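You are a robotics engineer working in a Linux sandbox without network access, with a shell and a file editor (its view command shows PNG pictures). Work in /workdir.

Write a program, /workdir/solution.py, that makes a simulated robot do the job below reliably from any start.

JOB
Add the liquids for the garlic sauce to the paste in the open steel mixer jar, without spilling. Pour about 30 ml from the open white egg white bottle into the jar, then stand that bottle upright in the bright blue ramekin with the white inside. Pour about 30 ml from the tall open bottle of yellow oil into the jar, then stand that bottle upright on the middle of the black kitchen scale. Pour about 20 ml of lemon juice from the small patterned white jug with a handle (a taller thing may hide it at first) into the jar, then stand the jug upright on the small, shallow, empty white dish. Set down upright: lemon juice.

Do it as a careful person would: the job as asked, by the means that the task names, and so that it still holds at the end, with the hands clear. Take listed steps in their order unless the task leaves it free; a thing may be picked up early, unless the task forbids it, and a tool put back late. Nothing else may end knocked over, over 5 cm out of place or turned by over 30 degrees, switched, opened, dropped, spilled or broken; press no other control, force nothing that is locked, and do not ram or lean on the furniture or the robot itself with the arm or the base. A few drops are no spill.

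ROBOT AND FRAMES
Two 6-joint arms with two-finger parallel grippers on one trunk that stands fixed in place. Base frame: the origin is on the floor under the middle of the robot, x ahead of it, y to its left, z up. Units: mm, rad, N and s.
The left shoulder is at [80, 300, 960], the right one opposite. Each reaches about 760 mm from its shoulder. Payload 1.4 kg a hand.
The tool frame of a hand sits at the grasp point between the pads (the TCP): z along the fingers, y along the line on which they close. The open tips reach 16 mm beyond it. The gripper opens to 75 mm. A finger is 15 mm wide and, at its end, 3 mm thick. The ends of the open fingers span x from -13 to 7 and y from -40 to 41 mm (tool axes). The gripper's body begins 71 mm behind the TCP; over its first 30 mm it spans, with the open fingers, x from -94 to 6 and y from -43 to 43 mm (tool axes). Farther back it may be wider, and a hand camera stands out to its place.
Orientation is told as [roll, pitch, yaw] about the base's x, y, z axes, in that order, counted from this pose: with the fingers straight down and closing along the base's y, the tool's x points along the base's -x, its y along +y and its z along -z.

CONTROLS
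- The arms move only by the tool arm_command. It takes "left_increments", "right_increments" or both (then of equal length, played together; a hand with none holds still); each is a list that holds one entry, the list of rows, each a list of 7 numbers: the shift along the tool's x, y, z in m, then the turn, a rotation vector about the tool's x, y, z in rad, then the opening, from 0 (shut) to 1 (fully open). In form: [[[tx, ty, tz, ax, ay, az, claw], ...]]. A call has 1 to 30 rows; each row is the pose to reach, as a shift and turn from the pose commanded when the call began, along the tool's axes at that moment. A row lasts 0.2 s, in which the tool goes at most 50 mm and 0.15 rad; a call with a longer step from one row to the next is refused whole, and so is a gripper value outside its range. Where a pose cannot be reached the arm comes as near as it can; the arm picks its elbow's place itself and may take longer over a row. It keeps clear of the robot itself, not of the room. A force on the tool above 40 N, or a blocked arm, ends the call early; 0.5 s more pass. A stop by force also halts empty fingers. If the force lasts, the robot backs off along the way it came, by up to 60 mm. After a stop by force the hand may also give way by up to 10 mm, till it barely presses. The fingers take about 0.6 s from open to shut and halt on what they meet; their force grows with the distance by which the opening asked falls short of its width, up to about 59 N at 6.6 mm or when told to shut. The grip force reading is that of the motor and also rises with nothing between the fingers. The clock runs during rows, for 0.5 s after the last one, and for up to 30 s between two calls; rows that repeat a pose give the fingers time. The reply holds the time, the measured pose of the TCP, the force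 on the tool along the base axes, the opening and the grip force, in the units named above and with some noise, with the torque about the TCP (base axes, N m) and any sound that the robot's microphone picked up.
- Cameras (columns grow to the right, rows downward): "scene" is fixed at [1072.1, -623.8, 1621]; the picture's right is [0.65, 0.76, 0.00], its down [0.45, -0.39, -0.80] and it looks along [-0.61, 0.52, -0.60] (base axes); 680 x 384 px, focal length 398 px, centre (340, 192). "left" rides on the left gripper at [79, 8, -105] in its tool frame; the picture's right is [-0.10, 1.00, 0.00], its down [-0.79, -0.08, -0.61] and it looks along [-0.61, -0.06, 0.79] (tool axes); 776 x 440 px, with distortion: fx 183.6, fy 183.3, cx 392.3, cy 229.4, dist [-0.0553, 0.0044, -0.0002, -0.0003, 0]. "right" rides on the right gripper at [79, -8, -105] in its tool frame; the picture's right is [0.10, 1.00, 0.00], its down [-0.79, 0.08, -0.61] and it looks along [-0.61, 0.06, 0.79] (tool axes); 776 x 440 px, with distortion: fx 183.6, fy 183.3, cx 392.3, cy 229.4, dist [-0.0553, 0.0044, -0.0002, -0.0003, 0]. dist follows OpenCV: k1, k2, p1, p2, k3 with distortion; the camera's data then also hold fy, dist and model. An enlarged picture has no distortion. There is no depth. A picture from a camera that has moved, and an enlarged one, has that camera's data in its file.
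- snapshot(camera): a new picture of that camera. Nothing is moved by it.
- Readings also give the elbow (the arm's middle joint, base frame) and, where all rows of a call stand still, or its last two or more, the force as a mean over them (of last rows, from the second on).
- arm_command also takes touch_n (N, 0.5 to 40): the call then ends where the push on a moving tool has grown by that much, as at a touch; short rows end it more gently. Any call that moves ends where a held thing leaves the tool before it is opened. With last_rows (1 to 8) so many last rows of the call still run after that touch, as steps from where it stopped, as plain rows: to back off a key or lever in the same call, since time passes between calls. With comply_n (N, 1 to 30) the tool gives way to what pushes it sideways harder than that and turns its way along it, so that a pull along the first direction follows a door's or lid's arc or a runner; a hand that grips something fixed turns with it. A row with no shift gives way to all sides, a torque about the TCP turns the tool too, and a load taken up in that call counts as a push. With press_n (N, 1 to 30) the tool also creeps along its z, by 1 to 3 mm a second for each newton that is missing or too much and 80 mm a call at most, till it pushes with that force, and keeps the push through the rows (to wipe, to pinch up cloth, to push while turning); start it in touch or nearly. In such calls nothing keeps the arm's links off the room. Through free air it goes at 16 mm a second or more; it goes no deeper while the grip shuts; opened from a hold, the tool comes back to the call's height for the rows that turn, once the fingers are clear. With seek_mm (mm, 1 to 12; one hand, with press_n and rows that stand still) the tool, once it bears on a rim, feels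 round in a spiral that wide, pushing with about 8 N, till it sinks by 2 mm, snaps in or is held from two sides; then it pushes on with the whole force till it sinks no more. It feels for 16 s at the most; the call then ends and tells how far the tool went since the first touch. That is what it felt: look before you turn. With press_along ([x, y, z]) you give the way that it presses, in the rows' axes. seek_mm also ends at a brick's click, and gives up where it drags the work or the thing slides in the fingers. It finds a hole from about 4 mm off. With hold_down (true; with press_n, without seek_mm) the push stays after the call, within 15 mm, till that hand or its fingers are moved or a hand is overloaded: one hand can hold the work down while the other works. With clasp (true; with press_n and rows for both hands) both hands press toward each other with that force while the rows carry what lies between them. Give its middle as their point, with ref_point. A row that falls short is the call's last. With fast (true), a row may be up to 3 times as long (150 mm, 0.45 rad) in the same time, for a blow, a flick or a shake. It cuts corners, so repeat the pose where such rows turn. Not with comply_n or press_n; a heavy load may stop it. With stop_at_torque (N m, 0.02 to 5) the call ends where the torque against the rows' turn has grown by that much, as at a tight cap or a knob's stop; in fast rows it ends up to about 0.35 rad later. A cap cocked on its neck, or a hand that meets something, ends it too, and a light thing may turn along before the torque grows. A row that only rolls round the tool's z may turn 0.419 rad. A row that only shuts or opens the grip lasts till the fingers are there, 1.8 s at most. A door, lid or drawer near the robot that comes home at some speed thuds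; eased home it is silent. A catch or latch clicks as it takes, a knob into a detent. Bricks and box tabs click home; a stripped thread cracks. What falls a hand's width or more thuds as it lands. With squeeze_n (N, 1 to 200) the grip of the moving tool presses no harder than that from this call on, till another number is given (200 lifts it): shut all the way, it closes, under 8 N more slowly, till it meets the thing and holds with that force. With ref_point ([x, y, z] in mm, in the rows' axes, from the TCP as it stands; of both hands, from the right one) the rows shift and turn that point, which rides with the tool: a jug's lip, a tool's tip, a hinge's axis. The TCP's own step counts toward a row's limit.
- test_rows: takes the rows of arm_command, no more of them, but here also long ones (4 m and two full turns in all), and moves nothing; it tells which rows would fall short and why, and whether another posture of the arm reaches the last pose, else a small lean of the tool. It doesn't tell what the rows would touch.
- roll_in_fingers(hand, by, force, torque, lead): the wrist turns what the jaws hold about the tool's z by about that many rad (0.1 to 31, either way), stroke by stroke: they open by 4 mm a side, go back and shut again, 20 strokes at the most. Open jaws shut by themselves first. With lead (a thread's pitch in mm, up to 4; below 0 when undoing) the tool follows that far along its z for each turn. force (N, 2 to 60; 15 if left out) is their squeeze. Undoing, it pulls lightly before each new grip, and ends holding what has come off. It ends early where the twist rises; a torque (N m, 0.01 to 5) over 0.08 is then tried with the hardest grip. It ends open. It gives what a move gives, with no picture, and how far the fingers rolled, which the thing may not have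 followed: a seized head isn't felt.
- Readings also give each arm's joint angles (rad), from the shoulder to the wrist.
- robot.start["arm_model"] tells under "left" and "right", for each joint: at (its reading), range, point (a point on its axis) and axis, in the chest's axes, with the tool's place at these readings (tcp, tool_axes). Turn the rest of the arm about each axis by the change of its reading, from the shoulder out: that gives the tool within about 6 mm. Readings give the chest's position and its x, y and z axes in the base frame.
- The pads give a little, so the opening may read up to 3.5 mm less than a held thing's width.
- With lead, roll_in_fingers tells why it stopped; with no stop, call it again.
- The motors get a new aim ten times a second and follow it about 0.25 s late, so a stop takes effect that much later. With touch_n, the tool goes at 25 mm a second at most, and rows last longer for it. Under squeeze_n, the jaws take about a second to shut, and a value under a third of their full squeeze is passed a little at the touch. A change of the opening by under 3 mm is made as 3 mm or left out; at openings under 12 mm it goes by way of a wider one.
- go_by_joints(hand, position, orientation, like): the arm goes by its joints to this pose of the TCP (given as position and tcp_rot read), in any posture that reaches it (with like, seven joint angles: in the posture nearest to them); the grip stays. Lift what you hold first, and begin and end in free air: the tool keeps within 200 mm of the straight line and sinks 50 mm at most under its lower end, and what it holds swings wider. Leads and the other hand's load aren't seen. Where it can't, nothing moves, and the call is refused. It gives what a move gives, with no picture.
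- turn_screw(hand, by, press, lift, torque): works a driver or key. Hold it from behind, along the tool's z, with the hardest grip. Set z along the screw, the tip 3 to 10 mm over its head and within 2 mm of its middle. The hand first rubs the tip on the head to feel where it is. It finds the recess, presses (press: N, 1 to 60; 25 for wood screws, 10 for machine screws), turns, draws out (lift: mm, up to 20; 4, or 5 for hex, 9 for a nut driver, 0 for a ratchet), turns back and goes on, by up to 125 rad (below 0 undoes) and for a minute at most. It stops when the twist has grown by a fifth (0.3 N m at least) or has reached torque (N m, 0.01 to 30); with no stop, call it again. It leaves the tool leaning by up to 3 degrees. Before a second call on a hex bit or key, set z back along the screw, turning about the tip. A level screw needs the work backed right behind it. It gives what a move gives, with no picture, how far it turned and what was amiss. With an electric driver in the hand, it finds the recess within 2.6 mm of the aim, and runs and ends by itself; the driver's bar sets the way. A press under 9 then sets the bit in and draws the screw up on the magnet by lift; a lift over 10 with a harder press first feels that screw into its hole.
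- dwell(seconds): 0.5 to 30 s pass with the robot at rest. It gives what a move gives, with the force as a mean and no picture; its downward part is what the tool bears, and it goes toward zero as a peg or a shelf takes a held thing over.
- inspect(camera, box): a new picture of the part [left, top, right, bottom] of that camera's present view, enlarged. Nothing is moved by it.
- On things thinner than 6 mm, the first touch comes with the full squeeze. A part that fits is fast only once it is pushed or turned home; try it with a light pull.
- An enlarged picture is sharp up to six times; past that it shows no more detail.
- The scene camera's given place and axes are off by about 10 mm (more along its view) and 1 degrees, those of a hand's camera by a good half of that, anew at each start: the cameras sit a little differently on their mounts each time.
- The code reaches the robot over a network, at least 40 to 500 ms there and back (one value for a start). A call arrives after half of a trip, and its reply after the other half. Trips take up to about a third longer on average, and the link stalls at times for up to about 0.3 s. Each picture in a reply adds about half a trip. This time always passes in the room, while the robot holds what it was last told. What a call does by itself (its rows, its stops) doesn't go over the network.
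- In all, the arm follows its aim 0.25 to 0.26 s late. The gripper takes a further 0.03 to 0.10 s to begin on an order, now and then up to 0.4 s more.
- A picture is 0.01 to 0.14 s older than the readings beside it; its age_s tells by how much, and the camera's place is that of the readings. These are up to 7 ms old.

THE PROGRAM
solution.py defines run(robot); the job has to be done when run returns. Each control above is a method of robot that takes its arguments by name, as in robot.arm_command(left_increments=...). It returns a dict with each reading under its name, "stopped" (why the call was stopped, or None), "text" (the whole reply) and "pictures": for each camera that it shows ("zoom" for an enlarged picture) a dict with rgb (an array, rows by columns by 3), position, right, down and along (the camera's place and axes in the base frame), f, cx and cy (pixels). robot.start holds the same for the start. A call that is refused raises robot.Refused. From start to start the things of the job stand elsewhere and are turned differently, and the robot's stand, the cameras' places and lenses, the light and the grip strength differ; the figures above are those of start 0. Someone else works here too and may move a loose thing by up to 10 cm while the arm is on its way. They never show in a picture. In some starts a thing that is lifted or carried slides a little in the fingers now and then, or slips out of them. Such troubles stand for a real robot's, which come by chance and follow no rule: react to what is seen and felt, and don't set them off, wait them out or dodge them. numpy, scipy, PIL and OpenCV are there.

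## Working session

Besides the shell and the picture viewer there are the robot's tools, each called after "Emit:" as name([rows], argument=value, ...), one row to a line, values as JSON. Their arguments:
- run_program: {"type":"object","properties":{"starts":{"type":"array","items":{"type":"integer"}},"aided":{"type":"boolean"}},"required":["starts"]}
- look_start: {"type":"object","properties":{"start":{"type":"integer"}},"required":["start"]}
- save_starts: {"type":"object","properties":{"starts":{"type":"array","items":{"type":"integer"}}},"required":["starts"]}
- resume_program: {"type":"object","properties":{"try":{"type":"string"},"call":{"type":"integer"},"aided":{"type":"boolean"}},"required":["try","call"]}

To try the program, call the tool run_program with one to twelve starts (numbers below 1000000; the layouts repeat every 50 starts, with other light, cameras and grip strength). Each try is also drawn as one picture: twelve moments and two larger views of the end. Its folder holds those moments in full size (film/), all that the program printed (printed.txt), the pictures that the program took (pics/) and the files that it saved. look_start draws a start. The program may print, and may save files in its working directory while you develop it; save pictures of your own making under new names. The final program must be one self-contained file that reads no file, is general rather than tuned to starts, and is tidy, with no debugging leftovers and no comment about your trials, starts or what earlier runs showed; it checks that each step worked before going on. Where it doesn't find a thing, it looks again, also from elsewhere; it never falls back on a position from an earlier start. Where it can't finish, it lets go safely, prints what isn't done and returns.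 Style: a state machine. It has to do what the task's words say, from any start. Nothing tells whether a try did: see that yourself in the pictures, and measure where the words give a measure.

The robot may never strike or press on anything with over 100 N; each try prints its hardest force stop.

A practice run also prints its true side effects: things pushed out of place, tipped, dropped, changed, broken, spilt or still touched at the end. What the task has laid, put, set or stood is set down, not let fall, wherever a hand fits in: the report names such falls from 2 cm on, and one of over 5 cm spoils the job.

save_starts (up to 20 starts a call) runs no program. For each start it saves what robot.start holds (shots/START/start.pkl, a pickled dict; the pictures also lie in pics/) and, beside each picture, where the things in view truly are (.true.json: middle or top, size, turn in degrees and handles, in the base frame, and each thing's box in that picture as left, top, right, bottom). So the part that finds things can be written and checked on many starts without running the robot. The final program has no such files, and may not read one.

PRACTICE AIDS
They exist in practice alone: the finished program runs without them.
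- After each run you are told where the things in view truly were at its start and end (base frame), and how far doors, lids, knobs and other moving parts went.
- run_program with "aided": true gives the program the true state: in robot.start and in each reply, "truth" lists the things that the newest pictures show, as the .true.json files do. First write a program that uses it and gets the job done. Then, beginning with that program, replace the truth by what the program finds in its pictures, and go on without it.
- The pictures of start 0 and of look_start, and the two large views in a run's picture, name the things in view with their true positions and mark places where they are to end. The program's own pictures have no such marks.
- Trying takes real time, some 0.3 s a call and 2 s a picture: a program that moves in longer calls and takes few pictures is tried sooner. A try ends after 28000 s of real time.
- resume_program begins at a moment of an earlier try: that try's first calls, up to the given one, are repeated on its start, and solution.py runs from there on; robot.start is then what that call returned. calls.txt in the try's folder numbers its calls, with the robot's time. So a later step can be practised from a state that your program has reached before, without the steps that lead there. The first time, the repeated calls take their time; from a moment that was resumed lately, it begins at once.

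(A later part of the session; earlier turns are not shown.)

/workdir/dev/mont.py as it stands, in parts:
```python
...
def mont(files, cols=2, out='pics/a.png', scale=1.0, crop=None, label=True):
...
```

Emit:
run_program(starts=[34,35,36,37,38,39])

```text
start 34: the program ran to its end; ended at 358 s after 390 calls; force stops 0; side effects: none; picture: runs/035_start34/film.png
truly, at the start (base frame, mm): egg white bottle middle [597.0, 223.0, 969.0], turned -100.0 degrees; steel mixer jar middle [523.0, 57.0, 986.0], turned -170.0 degrees; ramekin middle [493.0, 294.0, 923.0], turned 180.0 degrees; oil bottle middle [540.0, -135.0, 1009.0], turned 115.0 degrees; kitchen scale pan top [498.0, -300.0, 918.0], turned -90.0 degrees; lemon juice jug middle [627.0, -130.0, 940.0], turned 88.0 degrees; dip dish middle [407.0, -125.0, 913.0], turned 165.0 degrees; egg white bottle cap middle [450.0, 400.0, 908.0], turned -90.0 degrees; kitchen scale middle [480.0, -300.0, 909.0], turned -90.0 degrees; lid clip middle [410.0, 641.0, 918.0], turned to 0.0 degrees (shut 0.0, open 95.0); lid clip middle [536.0, 584.0, 918.0], turned to 0.0 degrees (shut 0.0, open 95.0); salt pot middle [650.0, -465.0, 920.0], turned -90.0 degrees; speed dial middle [662.0, 153.0, 970.0], turned to 0.0 degrees (shut 0.0, open 120.0); domed lid middle [490.0, 650.0, 950.0], turned -90.0 degrees; top drawer middle [589.0, -8.0, 779.0], slid to 0.0 (shut 0.0, open 475.0)
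truly, at the end (base frame, mm): egg white bottle middle [494.0, 296.0, 977.0], turned -33.0 degrees; steel mixer jar middle [523.0, 57.0, 986.0], turned -170.0 degrees; ramekin middle [493.0, 294.0, 923.0], turned 180.0 degrees; oil bottle middle [499.0, -301.0, 1027.0], turned 91.0 degrees; kitchen scale pan top [498.0, -300.0, 918.0], turned -90.0 degrees; lemon juice jug middle [420.0, -105.0, 948.0], turned 73.0 degrees; dip dish middle [407.0, -125.0, 913.0], turned 165.0 degrees; kitchen scale tare button middle [394.0, -355.0, 919.0], slid to -0.0 (shut 0.0, open 2.0); egg white bottle cap middle [450.0, 400.0, 908.0], turned -90.0 degrees; kitchen scale middle [480.0, -300.0, 909.0], turned -90.0 degrees; small feed cap middle [490.0, 650.0, 1004.0], turned -90.0 degrees; lid clip middle [536.0, 584.0, 918.0], turned to 0.0 degrees (shut 0.0, open 95.0); lid clip middle [410.0, 641.0, 918.0], turned to 0.0 degrees (shut 0.0, open 95.0); domed lid middle [490.0, 650.0, 950.0], turned -90.0 degrees; salt pot middle [650.0, -465.0, 920.0], turned -90.0 degrees; speed dial middle [662.0, 153.0, 970.0], turned to 0.0 degrees (shut 0.0, open 120.0)
truly, parts that move: lid clip turns from 0 (shut) to 95 (open) degrees: 0 at the start, 0 to 0 on the way, 0 at the end; lid clip turns from 0 (shut) to 95 (open) degrees: 0 at the start, 0 to 0 on the way, 0 at the end; speed dial turns from 0 (shut) to 120 (open) degrees: 0 at the start, 0 to 0 on the way, 0 at the end; top drawer slides from 0 (shut) to 475 (open) mm: 0 at the start, 0 to 0 on the way, 0 at the end; drive coupler turns from 0 (shut) to 360 (open) degrees: -0 at the start, -0 to -0 on the way, -0 at the end; kitchen scale tare button slides from 0 (shut) to 2 (open) mm: -0 at the start, -0 to -0 on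 the way, -0 at the end; lid clip turns from 0 (shut) to 95 (open) degrees: 0 at the start, 0 to 0 on the way, 0 at the end; overload reset button slides from 0 (shut) to 3 (open) mm: -0 at the start, -0 to -0 on the way, -0 at the end
All three liquids are poured and their vessels stand in place.

start 35: the program ran to its end; ended at 492 s after 323 calls; force stops 0; side effects: none; picture: runs/035_start35/film.png
truly, at the start (base frame, mm): egg white bottle middle [562.0, 171.0, 969.0], turned 102.0 degrees; steel mixer jar middle [554.0, -20.0, 986.0], turned -180.0 degrees; ramekin middle [553.0, 312.0, 923.0], turned -178.0 degrees; oil bottle middle [517.0, -215.0, 1009.0], turned -75.0 degrees; kitchen scale pan top [498.0, -350.0, 918.0], turned -90.0 degrees; lemon juice jug middle [638.0, -198.0, 940.0], turned 8.0 degrees; dip dish middle [385.0, -134.0, 913.0], turned -86.0 degrees; kitchen scale tare button middle [394.0, -405.0, 919.0], slid to -0.0 (shut 0.0, open 2.0); egg white bottle cap middle [450.0, 350.0, 908.0], turned -90.0 degrees; kitchen scale middle [480.0, -350.0, 909.0], turned -90.0 degrees; lid clip middle [410.0, 591.0, 918.0], turned to 0.0 degrees (shut 0.0, open 95.0); lid clip middle [536.0, 534.0, 918.0], turned to 0.0 degrees (shut 0.0, open 95.0); domed lid middle [490.0, 600.0, 950.0], turned -90.0 degrees; small feed cap middle [490.0, 600.0, 1004.0], turned -90.0 degrees; top drawer middle [589.0, -58.0, 779.0], slid to 0.0 (shut 0.0, open 475.0); salt pot middle [650.0, -515.0, 920.0], turned -90.0 degrees
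truly, at the end (base frame, mm): egg white bottle middle [552.0, 312.0, 977.0], turned 117.0 degrees; steel mixer jar middle [554.0, -20.0, 986.0], turned -180.0 degrees; ramekin middle [553.0, 312.0, 923.0], turned -179.0 degrees; oil bottle middle [497.0, -352.0, 1027.0], turned -82.0 degrees; kitchen scale pan top [498.0, -350.0, 918.0], turned -90.0 degrees; lemon juice jug middle [402.0, -126.0, 948.0], turned 29.0 degrees; dip dish middle [385.0, -134.0, 913.0], turned -86.0 degrees; kitchen scale tare button middle [394.0, -405.0, 919.0], slid to -0.0 (shut 0.0, open 2.0); kitchen scale middle [480.0, -350.0, 909.0], turned -90.0 degrees; egg white bottle cap middle [450.0, 350.0, 908.0], turned -90.0 degrees; small feed cap middle [490.0, 600.0, 1004.0], turned -90.0 degrees; lid clip middle [410.0, 591.0, 918.0], turned to 0.0 degrees (shut 0.0, open 95.0); lid clip middle [536.0, 534.0, 918.0], turned to 0.0 degrees (shut 0.0, open 95.0); domed lid middle [490.0, 600.0, 950.0], turned -90.0 degrees; salt pot middle [650.0, -515.0, 920.0], turned -90.0 degrees
truly, parts that move: kitchen scale tare button slides from 0 (shut) to 2 (open) mm: -0 at the start, -0 to -0 on the way, -0 at the end; lid clip turns from 0 (shut) to 95 (open) degrees: 0 at the start, 0 to 0 on the way, 0 at the end; lid clip turns from 0 (shut) to 95 (open) degrees: 0 at the start, 0 to 0 on the way, 0 at the end; top drawer slides from 0 (shut) to 475 (open) mm: 0 at the start, 0 to 0 on the way, 0 at the end; speed dial turns from 0 (shut) to 120 (open) degrees: 0 at the start, 0 to 0 on the way, 0 at the end; lid clip turns from 0 (shut) to 95 (open) degrees: 0 at the start, 0 to 0 on the way, 0 at the end; drive coupler turns from 0 (shut) to 360 (open) degrees: -0 at the start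, -0 to -0 on the way, -0 at the end; overload reset button slides from 0 (shut) to 3 (open) mm: -0 at the start, -0 to -0 on the way, -0 at the end
All three liquids are poured and their vessels stand in place.

start 36: the program ran to its end; ended at 351 s after 370 calls; force stops 0; side effects: none; picture: runs/035_start36/film.png
truly, at the start (base frame, mm): egg white bottle middle [352.0, 132.0, 969.0], turned 76.0 degrees; steel mixer jar middle [504.0, -20.0, 986.0], turned -180.0 degrees; ramekin middle [502.0, 168.0, 923.0], turned 131.0 degrees; oil bottle middle [461.0, -191.0, 1009.0], turned 174.0 degrees; kitchen scale pan top [448.0, -350.0, 918.0], turned -90.0 degrees; lemon juice jug middle [568.0, -197.0, 940.0], turned 69.0 degrees; dip dish middle [341.0, -188.0, 913.0], turned -100.0 degrees; egg white bottle cap middle [400.0, 350.0, 908.0], turned -90.0 degrees; kitchen scale tare button middle [344.0, -405.0, 919.0], slid to -0.0 (shut 0.0, open 2.0); kitchen scale middle [430.0, -350.0, 909.0], turned -90.0 degrees; lid clip middle [486.0, 534.0, 918.0], turned to 0.0 degrees (shut 0.0, open 95.0); lid clip middle [360.0, 591.0, 918.0], turned to 0.0 degrees (shut 0.0, open 95.0); small feed cap middle [440.0, 600.0, 1004.0], turned -90.0 degrees; domed lid middle [440.0, 600.0, 950.0], turned -90.0 degrees; speed dial middle [612.0, 103.0, 970.0], turned to 0.0 degrees (shut 0.0, open 120.0); salt pot middle [600.0, -515.0, 920.0], turned -90.0 degrees
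truly, at the end (base frame, mm): egg white bottle middle [501.0, 170.0, 977.0], turned 89.0 degrees; steel mixer jar middle [504.0, -20.0, 986.0], turned 180.0 degrees; ramekin middle [502.0, 168.0, 923.0], turned 131.0 degrees; oil bottle middle [447.0, -352.0, 1027.0], turned 141.0 degrees; kitchen scale pan top [448.0, -350.0, 918.0], turned -90.0 degrees; lemon juice jug middle [358.0, -178.0, 948.0], turned 41.0 degrees; dip dish middle [341.0, -188.0, 913.0], turned -100.0 degrees; kitchen scale tare button middle [344.0, -405.0, 919.0], slid to -0.0 (shut 0.0, open 2.0); egg white bottle cap middle [400.0, 350.0, 908.0], turned -90.0 degrees; kitchen scale middle [430.0, -350.0, 909.0], turned -90.0 degrees; small feed cap middle [440.0, 600.0, 1004.0], turned -90.0 degrees; lid clip middle [486.0, 534.0, 918.0], turned to 0.0 degrees (shut 0.0, open 95.0); lid clip middle [360.0, 591.0, 918.0], turned to 0.0 degrees (shut 0.0, open 95.0); domed lid middle [440.0, 600.0, 950.0], turned -90.0 degrees; salt pot middle [600.0, -515.0, 920.0], turned -90.0 degrees; drive coupler middle [700.0, 150.0, 1075.0], turned to -0.0 degrees (shut 0.0, open 360.0)
truly, parts that move: kitchen scale tare button slides from 0 (shut) to 2 (open) mm: -0 at the start, -0 to -0 on the way, -0 at the end; lid clip turns from 0 (shut) to 95 (open) degrees: 0 at the start, 0 to 0 on the way, 0 at the end; lid clip turns from 0 (shut) to 95 (open) degrees: 0 at the start, 0 to 0 on the way, 0 at the end; speed dial turns from 0 (shut) to 120 (open) degrees: 0 at the start, 0 to 0 on the way, 0 at the end; whipping rotor turns from 0 (shut) to 360 (open) degrees: -0 at the start, -0 to -0 on the way, -0 at the end; drive coupler turns from 0 (shut) to 360 (open) degrees: -0 at the start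, -0 to -0 on the way, -0 at the end; lid clip turns from 0 (shut) to 95 (open) degrees: 0 at the start, 0 to 0 on the way, 0 at the end; overload reset button slides from 0 (shut) to 3 (open) mm: -0 at the start, -0 to -0 on the way, -0 at the end
All three liquids are poured and their vessels stand in place.

start 37: the program ran to its end; ended at 363 s after 442 calls; force stops 0; side effects: none; picture: runs/035_start37/film.png
truly, at the start (base frame, mm): egg white bottle middle [444.0, 195.0, 969.0], turned 2.0 degrees; steel mixer jar middle [554.0, 30.0, 986.0], turned -180.0 degrees; ramekin middle [538.0, 305.0, 923.0], turned -146.0 degrees; oil bottle middle [513.0, -141.0, 1009.0], turned 162.0 degrees; kitchen scale pan top [498.0, -300.0, 918.0], turned -90.0 degrees; lemon juice jug middle [630.0, -175.0, 940.0], turned -90.0 degrees; dip dish middle [387.0, -113.0, 913.0], turned 89.0 degrees; kitchen scale tare button middle [394.0, -355.0, 919.0], slid to -0.0 (shut 0.0, open 2.0); egg white bottle cap middle [450.0, 400.0, 908.0], turned -90.0 degrees; kitchen scale middle [480.0, -300.0, 909.0], turned -90.0 degrees; lid clip middle [410.0, 641.0, 918.0], turned to 0.0 degrees (shut 0.0, open 95.0); lid clip middle [536.0, 584.0, 918.0], turned to 0.0 degrees (shut 0.0, open 95.0); salt pot middle [650.0, -465.0, 920.0], turned -90.0 degrees; speed dial middle [662.0, 153.0, 970.0], turned to 0.0 degrees (shut 0.0, open 120.0); domed lid middle [490.0, 650.0, 950.0], turned -90.0 degrees; small feed cap middle [490.0, 650.0, 1004.0], turned -90.0 degrees
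truly, at the end (base frame, mm): egg white bottle middle [543.0, 308.0, 977.0], turned 16.0 degrees; steel mixer jar middle [554.0, 30.0, 986.0], turned 180.0 degrees; ramekin middle [538.0, 305.0, 923.0], turned -146.0 degrees; oil bottle middle [499.0, -301.0, 1027.0], turned 138.0 degrees; kitchen scale pan top [498.0, -300.0, 918.0], turned -90.0 degrees; lemon juice jug middle [402.0, -116.0, 948.0], turned -7.0 degrees; dip dish middle [387.0, -113.0, 913.0], turned 89.0 degrees; kitchen scale tare button middle [394.0, -355.0, 919.0], slid to -0.0 (shut 0.0, open 2.0); egg white bottle cap middle [450.0, 400.0, 908.0], turned -90.0 degrees; kitchen scale middle [480.0, -300.0, 909.0], turned -90.0 degrees; small feed cap middle [490.0, 650.0, 1004.0], turned -90.0 degrees; lid clip middle [536.0, 584.0, 918.0], turned to 0.0 degrees (shut 0.0, open 95.0); lid clip middle [410.0, 641.0, 918.0], turned to 0.0 degrees (shut 0.0, open 95.0); domed lid middle [490.0, 650.0, 950.0], turned -90.0 degrees; speed dial middle [662.0, 153.0, 970.0], turned to 0.0 degrees (shut 0.0, open 120.0); salt pot middle [650.0, -465.0, 920.0], turned -90.0 degrees
truly, parts that move: kitchen scale tare button slides from 0 (shut) to 2 (open) mm: -0 at the start, -0 to -0 on the way, -0 at the end; lid clip turns from 0 (shut) to 95 (open) degrees: 0 at the start, 0 to 0 on the way, 0 at the end; lid clip turns from 0 (shut) to 95 (open) degrees: 0 at the start, 0 to 0 on the way, 0 at the end; speed dial turns from 0 (shut) to 120 (open) degrees: 0 at the start, 0 to 0 on the way, 0 at the end; lid clip turns from 0 (shut) to 95 (open) degrees: 0 at the start, 0 to 0 on the way, 0 at the end; drive coupler turns from 0 (shut) to 360 (open) degrees: -0 at the start, -0 to -0 on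 the way, -0 at the end; overload reset button slides from 0 (shut) to 3 (open) mm: -0 at the start, -0 to -0 on the way, -0 at the end; top drawer slides from 0 (shut) to 475 (open) mm: 0 at the start, 0 to 0 on the way, 0 at the end
All three liquids are poured and their vessels stand in place.

start 38: the program ran to its end; ended at 537 s after 407 calls; force stops 0; side effects: none; picture: runs/035_start38/film.png
truly, at the start (base frame, mm): egg white bottle middle [590.0, 126.0, 969.0], turned 14.0 degrees; steel mixer jar middle [520.0, -19.0, 986.0], turned -2.0 degrees; ramekin middle [507.0, 257.0, 923.0], turned 144.0 degrees; oil bottle middle [530.0, -190.0, 1009.0], turned -90.0 degrees; kitchen scale pan top [498.0, -350.0, 918.0], turned -90.0 degrees; lemon juice jug middle [646.0, -204.0, 940.0], turned -103.0 degrees; dip dish middle [439.0, -169.0, 913.0], turned 88.0 degrees; kitchen scale tare button middle [394.0, -405.0, 919.0], slid to -0.0 (shut 0.0, open 2.0); egg white bottle cap middle [450.0, 350.0, 908.0], turned -90.0 degrees; kitchen scale middle [480.0, -350.0, 909.0], turned -90.0 degrees; lid clip middle [410.0, 591.0, 918.0], turned to 0.0 degrees (shut 0.0, open 95.0); lid clip middle [536.0, 534.0, 918.0], turned to 0.0 degrees (shut 0.0, open 95.0); domed lid middle [490.0, 600.0, 950.0], turned -90.0 degrees; small feed cap middle [490.0, 600.0, 1004.0], turned -90.0 degrees; top drawer middle [589.0, -58.0, 779.0], slid to 0.0 (shut 0.0, open 475.0); salt pot middle [650.0, -515.0, 920.0], turned -90.0 degrees
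truly, at the end (base frame, mm): egg white bottle middle [505.0, 259.0, 977.0], turned 32.0 degrees; steel mixer jar middle [520.0, -19.0, 986.0], turned -2.0 degrees; ramekin middle [507.0, 257.0, 923.0], turned 144.0 degrees; oil bottle middle [500.0, -351.0, 1027.0], turned -109.0 degrees; kitchen scale pan top [498.0, -350.0, 918.0], turned -90.0 degrees; lemon juice jug middle [425.0, -178.0, 948.0], turned -146.0 degrees; dip dish middle [439.0, -169.0, 913.0], turned 88.0 degrees; kitchen scale tare button middle [394.0, -405.0, 919.0], slid to -0.0 (shut 0.0, open 2.0); egg white bottle cap middle [450.0, 350.0, 908.0], turned -90.0 degrees; kitchen scale middle [480.0, -350.0, 909.0], turned -90.0 degrees; small feed cap middle [490.0, 600.0, 1004.0], turned -90.0 degrees; lid clip middle [410.0, 591.0, 918.0], turned to 0.0 degrees (shut 0.0, open 95.0); lid clip middle [536.0, 534.0, 918.0], turned to 0.0 degrees (shut 0.0, open 95.0); domed lid middle [490.0, 600.0, 950.0], turned -90.0 degrees; salt pot middle [650.0, -515.0, 920.0], turned -90.0 degrees; speed dial middle [662.0, 103.0, 970.0], turned to 0.0 degrees (shut 0.0, open 120.0)
truly, parts that move: kitchen scale tare button slides from 0 (shut) to 2 (open) mm: -0 at the start, -0 to -0 on the way, -0 at the end; lid clip turns from 0 (shut) to 95 (open) degrees: 0 at the start, 0 to 0 on the way, 0 at the end; lid clip turns from 0 (shut) to 95 (open) degrees: 0 at the start, 0 to 0 on the way, 0 at the end; top drawer slides from 0 (shut) to 475 (open) mm: 0 at the start, 0 to 0 on the way, 0 at the end; speed dial turns from 0 (shut) to 120 (open) degrees: 0 at the start, 0 to 0 on the way, 0 at the end; whipping rotor turns from 0 (shut) to 360 (open) degrees: -0 at the start, -0 to -0 on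 the way, -0 at the end; drive coupler turns from 0 (shut) to 360 (open) degrees: -0 at the start, -0 to -0 on the way, -0 at the end; lid clip turns from 0 (shut) to 95 (open) degrees: 0 at the start, 0 to 0 on the way, 0 at the end
reach in: the jug is not where it was
reach in: the jug is not where it was
All three liquids are poured and their vessels stand in place.

start 39: the program ran to its end; ended at 455 s after 392 calls; force stops 0; side effects: none; picture: runs/035_start39/film.png
truly, at the start (base frame, mm): egg white bottle middle [470.0, 56.0, 969.0], turned -73.0 degrees; steel mixer jar middle [554.0, -120.0, 986.0], turned -180.0 degrees; ramekin middle [563.0, 254.0, 923.0], turned -147.0 degrees; oil bottle middle [542.0, -303.0, 1009.0], turned 19.0 degrees; kitchen scale pan top [498.0, -450.0, 918.0], turned -90.0 degrees; lemon juice jug middle [647.0, -340.0, 940.0], turned 104.0 degrees; dip dish middle [428.0, -267.0, 913.0], turned -89.0 degrees; egg white bottle cap middle [450.0, 250.0, 908.0], turned -90.0 degrees; lid clip middle [410.0, 491.0, 918.0], turned to 0.0 degrees (shut 0.0, open 95.0); kitchen scale tare button middle [394.0, -505.0, 919.0], slid to -0.0 (shut 0.0, open 2.0); kitchen scale middle [480.0, -450.0, 909.0], turned -90.0 degrees; lid clip middle [536.0, 434.0, 918.0], turned to 0.0 degrees (shut 0.0, open 95.0); domed lid middle [490.0, 500.0, 950.0], turned -90.0 degrees; small feed cap middle [490.0, 500.0, 1004.0], turned -90.0 degrees; top drawer middle [589.0, -158.0, 779.0], slid to 0.0 (shut 0.0, open 475.0); second drawer middle [589.0, -158.0, 635.0], slid to 0.0 (shut 0.0, open 475.0)
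truly, at the end (base frame, mm): egg white bottle middle [563.0, 256.0, 977.0], turned -48.0 degrees; steel mixer jar middle [554.0, -120.0, 986.0], turned -180.0 degrees; ramekin middle [563.0, 254.0, 923.0], turned -147.0 degrees; oil bottle middle [495.0, -451.0, 1027.0], turned -10.0 degrees; kitchen scale pan top [498.0, -450.0, 918.0], turned -90.0 degrees; lemon juice jug middle [416.0, -262.0, 948.0], turned 169.0 degrees; dip dish middle [428.0, -267.0, 913.0], turned -89.0 degrees; small feed cap middle [490.0, 500.0, 1004.0], turned -90.0 degrees; kitchen scale tare button middle [394.0, -505.0, 919.0], slid to -0.0 (shut 0.0, open 2.0); kitchen scale middle [480.0, -450.0, 909.0], turned -90.0 degrees; lid clip middle [410.0, 491.0, 918.0], turned to 0.0 degrees (shut 0.0, open 95.0); egg white bottle cap middle [450.0, 250.0, 908.0], turned -90.0 degrees; domed lid middle [490.0, 500.0, 950.0], turned -90.0 degrees; lid clip middle [536.0, 434.0, 918.0], turned to 0.0 degrees (shut 0.0, open 95.0)
truly, parts that move: lid clip turns from 0 (shut) to 95 (open) degrees: 0 at the start, 0 to 0 on the way, 0 at the end; kitchen scale tare button slides from 0 (shut) to 2 (open) mm: -0 at the start, -0 to -0 on the way, -0 at the end; lid clip turns from 0 (shut) to 95 (open) degrees: 0 at the start, 0 to 0 on the way, 0 at the end; top drawer slides from 0 (shut) to 475 (open) mm: 0 at the start, 0 to 0 on the way, 0 at the end; second drawer slides from 0 (shut) to 475 (open) mm: 0 at the start, 0 to 0 on the way, 0 at the end; speed dial turns from 0 (shut) to 120 (open) degrees: 0 at the start, 0 to 0 on the way, 0 at the end; drive coupler turns from 0 (shut) to 360 (open) degrees: -0 at the start, -0 to -0 on the way, -0 at the end; overload reset button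 slides from 0 (shut) to 3 (open) mm: -0 at the start, -0 to -0 on the way, -0 at the end
reach in: the jug is not where it was
All three liquids are poured and their vessels stand in place.
```

View /workdir/runs/035_start38/film.png

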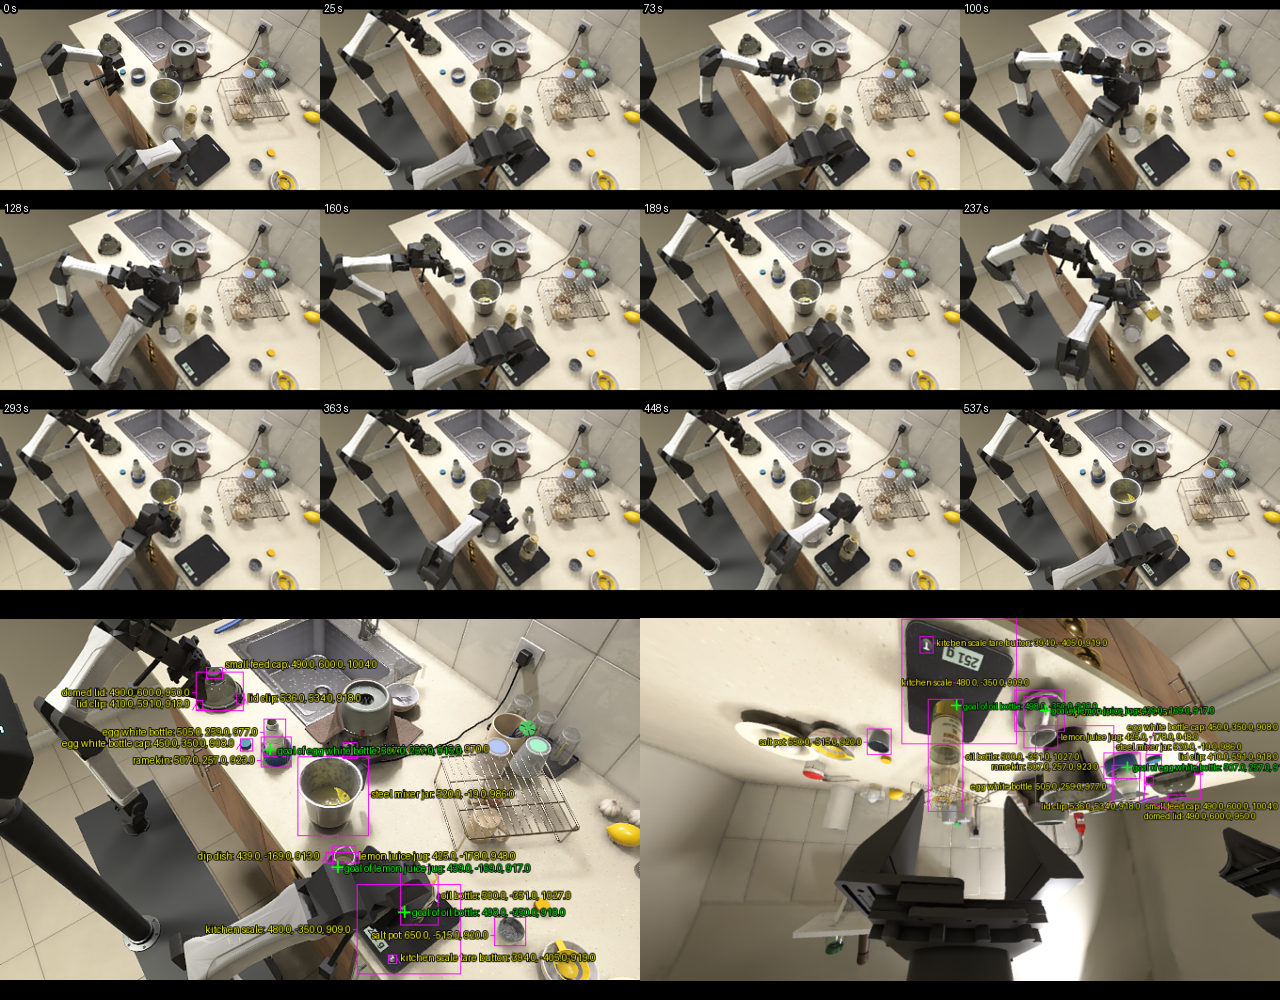

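```bash
cd /workdir; ls runs/035_start38 runs/035_start38/film; cat dev/weigh.py dev/wshow.py dev/script.py dev/fcalls.py dev/fpours.py
```

```text
runs/035_start38:
calls.txt
film
film.png
pics
printed.txt
solution.py

runs/035_start38/film:
00_0s.png
01_25s.png
02_73s.png
03_100s.png
04_128s.png
05_160s.png
06_189s.png
07_237s.png
08_293s.png
09_363s.png
10_448s.png
11_537s.png
"""Weigh the three vessels at the start of a start, or (resumed) at the end of a try."""
from expt import *
import re,glob
class Weigh(Traced):
    steps=[]; earlier=None
    def add_spot(self,name,xy):
        t=Thing('dish'); t.name=name; t.pose=standing([xy[0],xy[1],0]); t.parts=lambda:[apply(t.pose,circle(8,0))]; self.things[name]=t; SEATS[name]=(0,0,0)
    def sight(self,thing,*a,**k):
        return None if thing.name.startswith('spot') else super().sight(thing,*a,**k)
    def look_over(self): pass
    def is_seated(self,view): self.sight(self.thing,view,IN_FINGERS); return True
    def middle_spot(self):
        edge=self.things['scale'].pose[0,3]-115; pts=cKDTree(np.vstack([p for t in self.world.others() if t.name!='egg' for p in t.parts()])[:,:2])
        C=np.array([(x,y) for x in np.arange(edge+25,edge+110,10) for y in np.arange(40,170,10)])
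        return C[np.argmax(np.minimum(pts.query(C)[0],95)-0.15*C[:,1])]
    def next_step(self):
        self.errands={k:[] for k in VESSELS}
        if not self.steps: return None
        k,goal=self.steps.pop(0); VESSELS[k].goal=goal; self.errands[k]=['place']
        return self.choose
    def survey(self):
        if self.earlier is None:
            n=super().survey()
            if n!=self.choose:
                for k,t in self.things.items():
                    if t.pose is None: t.pose=true_pose(self.L.truth,k)
            pickle.dump(dict(errors=self.world.calibration.errors,poses={k:t.pose for k,t in self.things.items()},truth=dict(self.L.truth)),open(f'/workdir/cache/w_{self.number}.dat','wb'))
            self.add_spot('spot',self.middle_spot())
            self.steps=[('egg','spot'),('egg','scale'),('egg','spot'),('oil','scale'),('oil','dish'),('jug','scale')]
        else:
            A=self.earlier; self.world.calibration.errors=A['errors']; self.first_view.pose=self.world.calibration.camera(self.first_view)
            off=A['poses']['jar'][:3,3]-true_pose(A['truth'],'jar')[:3,3]
            for k,t in self.things.items(): t.pose=shift(off)@true_pose({**A['truth'],**self.L.truth},k)
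            for arm in self.rig.arms.values(): self.rig.stay(arm)
            self.add_spot('spot',self.middle_spot()); self.add_spot('spot_oil',A['poses']['oil'][:2,3]); 
            self.arm=self.rig.arms['right']; read_scale(self,'w_oil')
            self.add_spot('spot_jug',A['poses']['jug'][:2,3])
            self.steps=[('oil','spot_jug'),('jug','scale'),('jug','dish'),('egg','spot'),('egg','scale')]
        return self.next_step()
    def release(self):
        n=super().release()
        if self.goal.name=='scale': read_scale(self,'w_'+self.thing.name)
        return self.next_step()
class Resumed:
    def __init__(s,robot):
        s.robot=robot; s.Refused=robot.Refused; P={c:robot.snapshot(camera=c) for c in('scene','left','right')}
        s.start=dict(robot.start,pictures={c:p['pictures'][c] for c,p in P.items()},truth=[t for p in P.values() for t in p.get('truth') or []])
    def __getattr__(s,n): return getattr(s.robot,n)
def weigh(robot):
    Weigh.number=int(re.search(r'start(\d+)',os.getcwd()).group(1))
    if robot.start['t']>5:
        Weigh.earlier=pickle.load(open(f'/workdir/cache/w_{Weigh.number}.dat','rb')); robot=Resumed(robot)
    main(robot,Weigh)
from mont import mont
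import glob,cv2,sys,numpy as np
ims=[]
for a in sys.argv[2:]:
    for f in sorted(glob.glob('../runs/'+a+'*/w*.png')):
        im=cv2.copyMakeBorder(cv2.imread(f),16,2,2,2,cv2.BORDER_CONSTANT); cv2.putText(im,f.split('/')[2].replace('_start','.')+' '+f.split('/')[3][:-4],(2,12),0,.42,(0,255,255),1); ims.append(im)
mont(ims,int(sys.argv[1]),out='../pics/a.png',scale=1.2)
from expt import *
class Script(Traced):
    steps=[]   # (vessel, goal, pour)
    def next_step(self):
        self.errands={k:[] for k in VESSELS}
        if not self.steps: self.troubles.append(('est',self.estimates)); return None
        k,goal,pour=self.steps.pop(0); VESSELS[k].goal=goal; self.errands[k]=['pour']*pour+['place']
        return self.choose
    def survey(self):
        n=super().survey(); self.estimates=[]; self.next_step(); return n
    look_over=lambda self: Expt.look_over(self)
    def release(self):
        n=super().release(); k=self.thing.name
        if self.errand: return n
        if self.goal.name=='scale':
            read_scale(self,f'w{self.weighings}'); self.weighings+=1
            self.estimates.append((k,round(self.poured[k],1))); self.poured[k]=0.0
        return self.next_step()
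"""pictures of a final run by call number: fcalls.py RUN n,n COLS SCALE [crop]"""
import sys,glob,cv2
from mont import mont
def files_of(run):
    calls=[l.split() for l in open(run+'/calls.txt') if l[0].isdigit()]
    ns=[int(c[0]) for c in calls if c[3] in('snapshot','inspect')]
    fs=sorted([f for f in glob.glob(run+'/pics/*.png') if not f.split('/')[-1].startswith('000')],key=lambda f:int(f.split('/')[-1].split('_')[0]))
    assert len(ns)==len(fs),(len(ns),len(fs))
    return dict(zip(ns,fs))
if __name__=='__main__':
    F=files_of('../runs/'+sys.argv[1]); ims=[]; crop=eval(sys.argv[5]) if len(sys.argv)>5 else None
    for n in eval('['+sys.argv[2]+']'):
        f=F[n]; im=cv2.imread(f)
        if crop and im.shape[1]==776 and 'zoom' not in f: im=im[crop[1]:crop[3],crop[0]:crop[2]]
        if 'zoom' not in f and 'scene' not in f: im=im[::-1,::-1].copy()
        cv2.putText(im,str(n),(3,16),0,0.6,(0,255,255),2); ims.append(im)
    mont(ims,int(sys.argv[3]),out='../pics/a.png',scale=float(sys.argv[4]))
"""find the pours of a final run: runs of (arm_command, inspect)"""
from fcalls import *
import json,numpy as np
def pours_of(run):
    calls=[l.split() for l in open(run+'/calls.txt') if l[0].isdigit()]; out=[]; cur=[]
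    for a,b in zip(calls,calls[1:]):
        if a[3]=='arm_command' and b[3]=='inspect' and (not cur or int(b[0])==cur[-1][0]+2): cur.append((int(b[0]),float(a[1])))
        elif cur and int(b[0])>=cur[-1][0]+2:
            if len(cur)>4: out.append(cur)
            cur=[]
            if a[3]=='arm_command' and b[3]=='inspect': cur.append((int(b[0]),float(a[1])))
    return out
if __name__=='__main__':
    for r in sorted(glob.glob('../runs/'+sys.argv[1]+'*')):
        for p in pours_of(r): print(r[8:],p[0][0],p[-1][0],len(p),' '.join(f'{t-p[0][1]:.1f}' for n,t in p))
```

```bash
cd /workdir/dev; cat > ends.py <<'E'
import sys,glob,cv2
from mont import mont
ims=[]
for r in sorted(glob.glob('../runs/'+sys.argv[1]+'*')):
    im=cv2.imread(r+'/film.png')[618:982].copy(); cv2.putText(im,r[8:],(3,20),0,0.7,(0,0,255),2); ims.append(im)
mont(ims,1,out='../pics/b.png',scale=1.0)
E
python3 ends.py 035; cat ../runs/035_start38/printed.txt; awk '{print $1,$2,$4}' ../runs/035_start38/calls.txt | sed -n 235,345p | tr '\n' ';' | sed 's/arm_command/A/g; s/snapshot/S/g; s/inspect/I/g'; head -5 ../runs/035_start38/calls.txt
```

```text
reach in: the jug is not where it was
reach in: the jug is not where it was
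All three liquids are poured and their vessels stand in place.
235 313.0 A;236 315.7 A;237 317.6 A;238 317.9 S;239 320.4 A;240 320.8 I;241 321.3 I;242 321.8 I;243 322.4 S;244 322.9 S;245 326.5 A;246 326.8 S;247 328.9 A;248 329.3 S;249 329.8 I;250 330.3 S;251 330.9 S;252 332.6 A;253 332.9 S;254 335.0 A;255 336.0 A;256 336.4 S;257 340.3 A;258 340.6 S;259 341.2 I;260 341.7 S;261 342.2 S;262 344.7 A;263 346.5 A;264 346.9 I;265 347.4 I;266 347.9 I;267 348.5 S;268 349.0 S;269 353.4 A;270 353.7 I;271 354.2 I;272 354.8 I;273 355.3 S;274 355.8 S;275 360.4 A;276 360.8 S;277 362.8 A;278 363.2 S;279 363.7 I;280 364.2 S;281 364.8 S;282 366.9 A;283 367.2 S;284 369.3 A;285 370.4 A;286 370.7 S;287 371.3 I;288 371.8 S;289 372.3 S;290 376.2 A;291 376.6 S;292 377.1 I;293 377.6 S;294 378.2 S;295 380.6 A;296 382.4 A;297 382.8 I;298 383.3 I;299 383.8 I;300 384.4 S;301 384.9 S;302 394.4 I;303 394.9 I;304 395.4 I;305 399.3 A;306 399.6 S;307 400.4 I;308 404.2 A;309 411.3 A;310 411.6 S;311 412.5 I;312 416.9 A;313 419.2 I;314 419.7 I;315 420.2 I;316 420.8 S;317 421.3 S;318 425.3 A;319 425.7 S;320 427.7 A;321 428.1 S;322 429.8 A;323 430.1 S;324 432.2 A;325 432.5 S;326 435.2 A;327 435.5 S;328 436.1 I;329 436.6 S;330 437.2 S;331 439.8 A;332 440.2 S;333 440.7 I;334 441.3 S;335 441.8 S;336 445.3 A;337 445.6 S;338 446.3 I;339 446.9 I;340 447.4 I;341 447.9 S;342 448.5 S;343 453.4 A;344 453.8 S;345 457.5 A;1 2.4 s arm_command
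2 4.5 s arm_command
3 4.9 s snapshot
4 5.7 s inspect
5 6.2 s snapshot
```

View /workdir/pics/b.png

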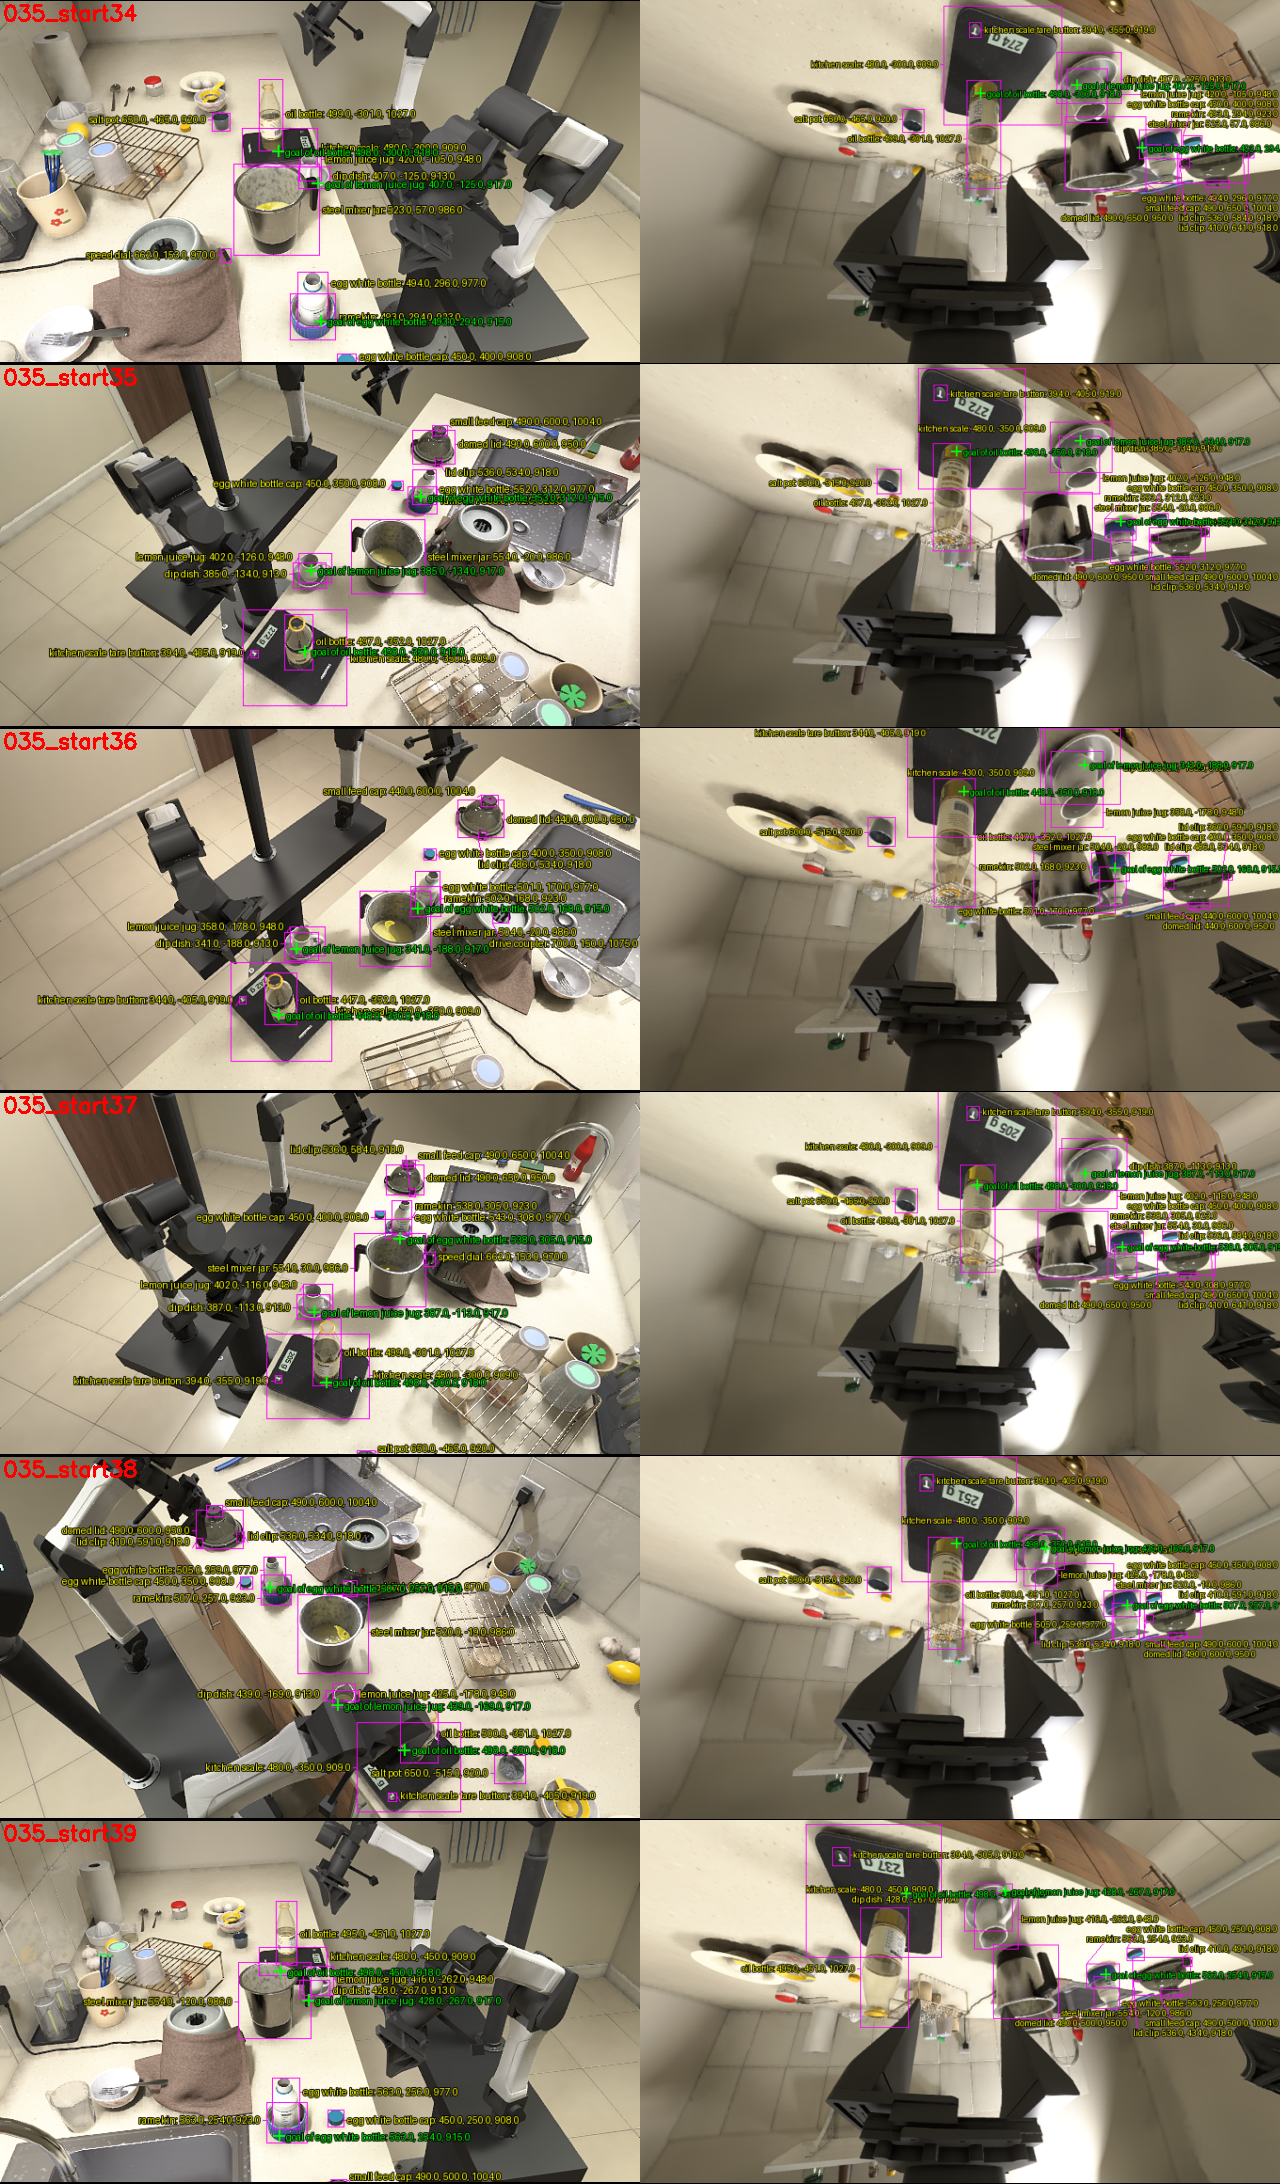

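```bash
cd /workdir/dev; python3 fcalls.py 035_start38 246,248,253,256,258,276,278,283,286,291,319,321,323,325,327,332 4 0.6
```

```text
(no output)
```

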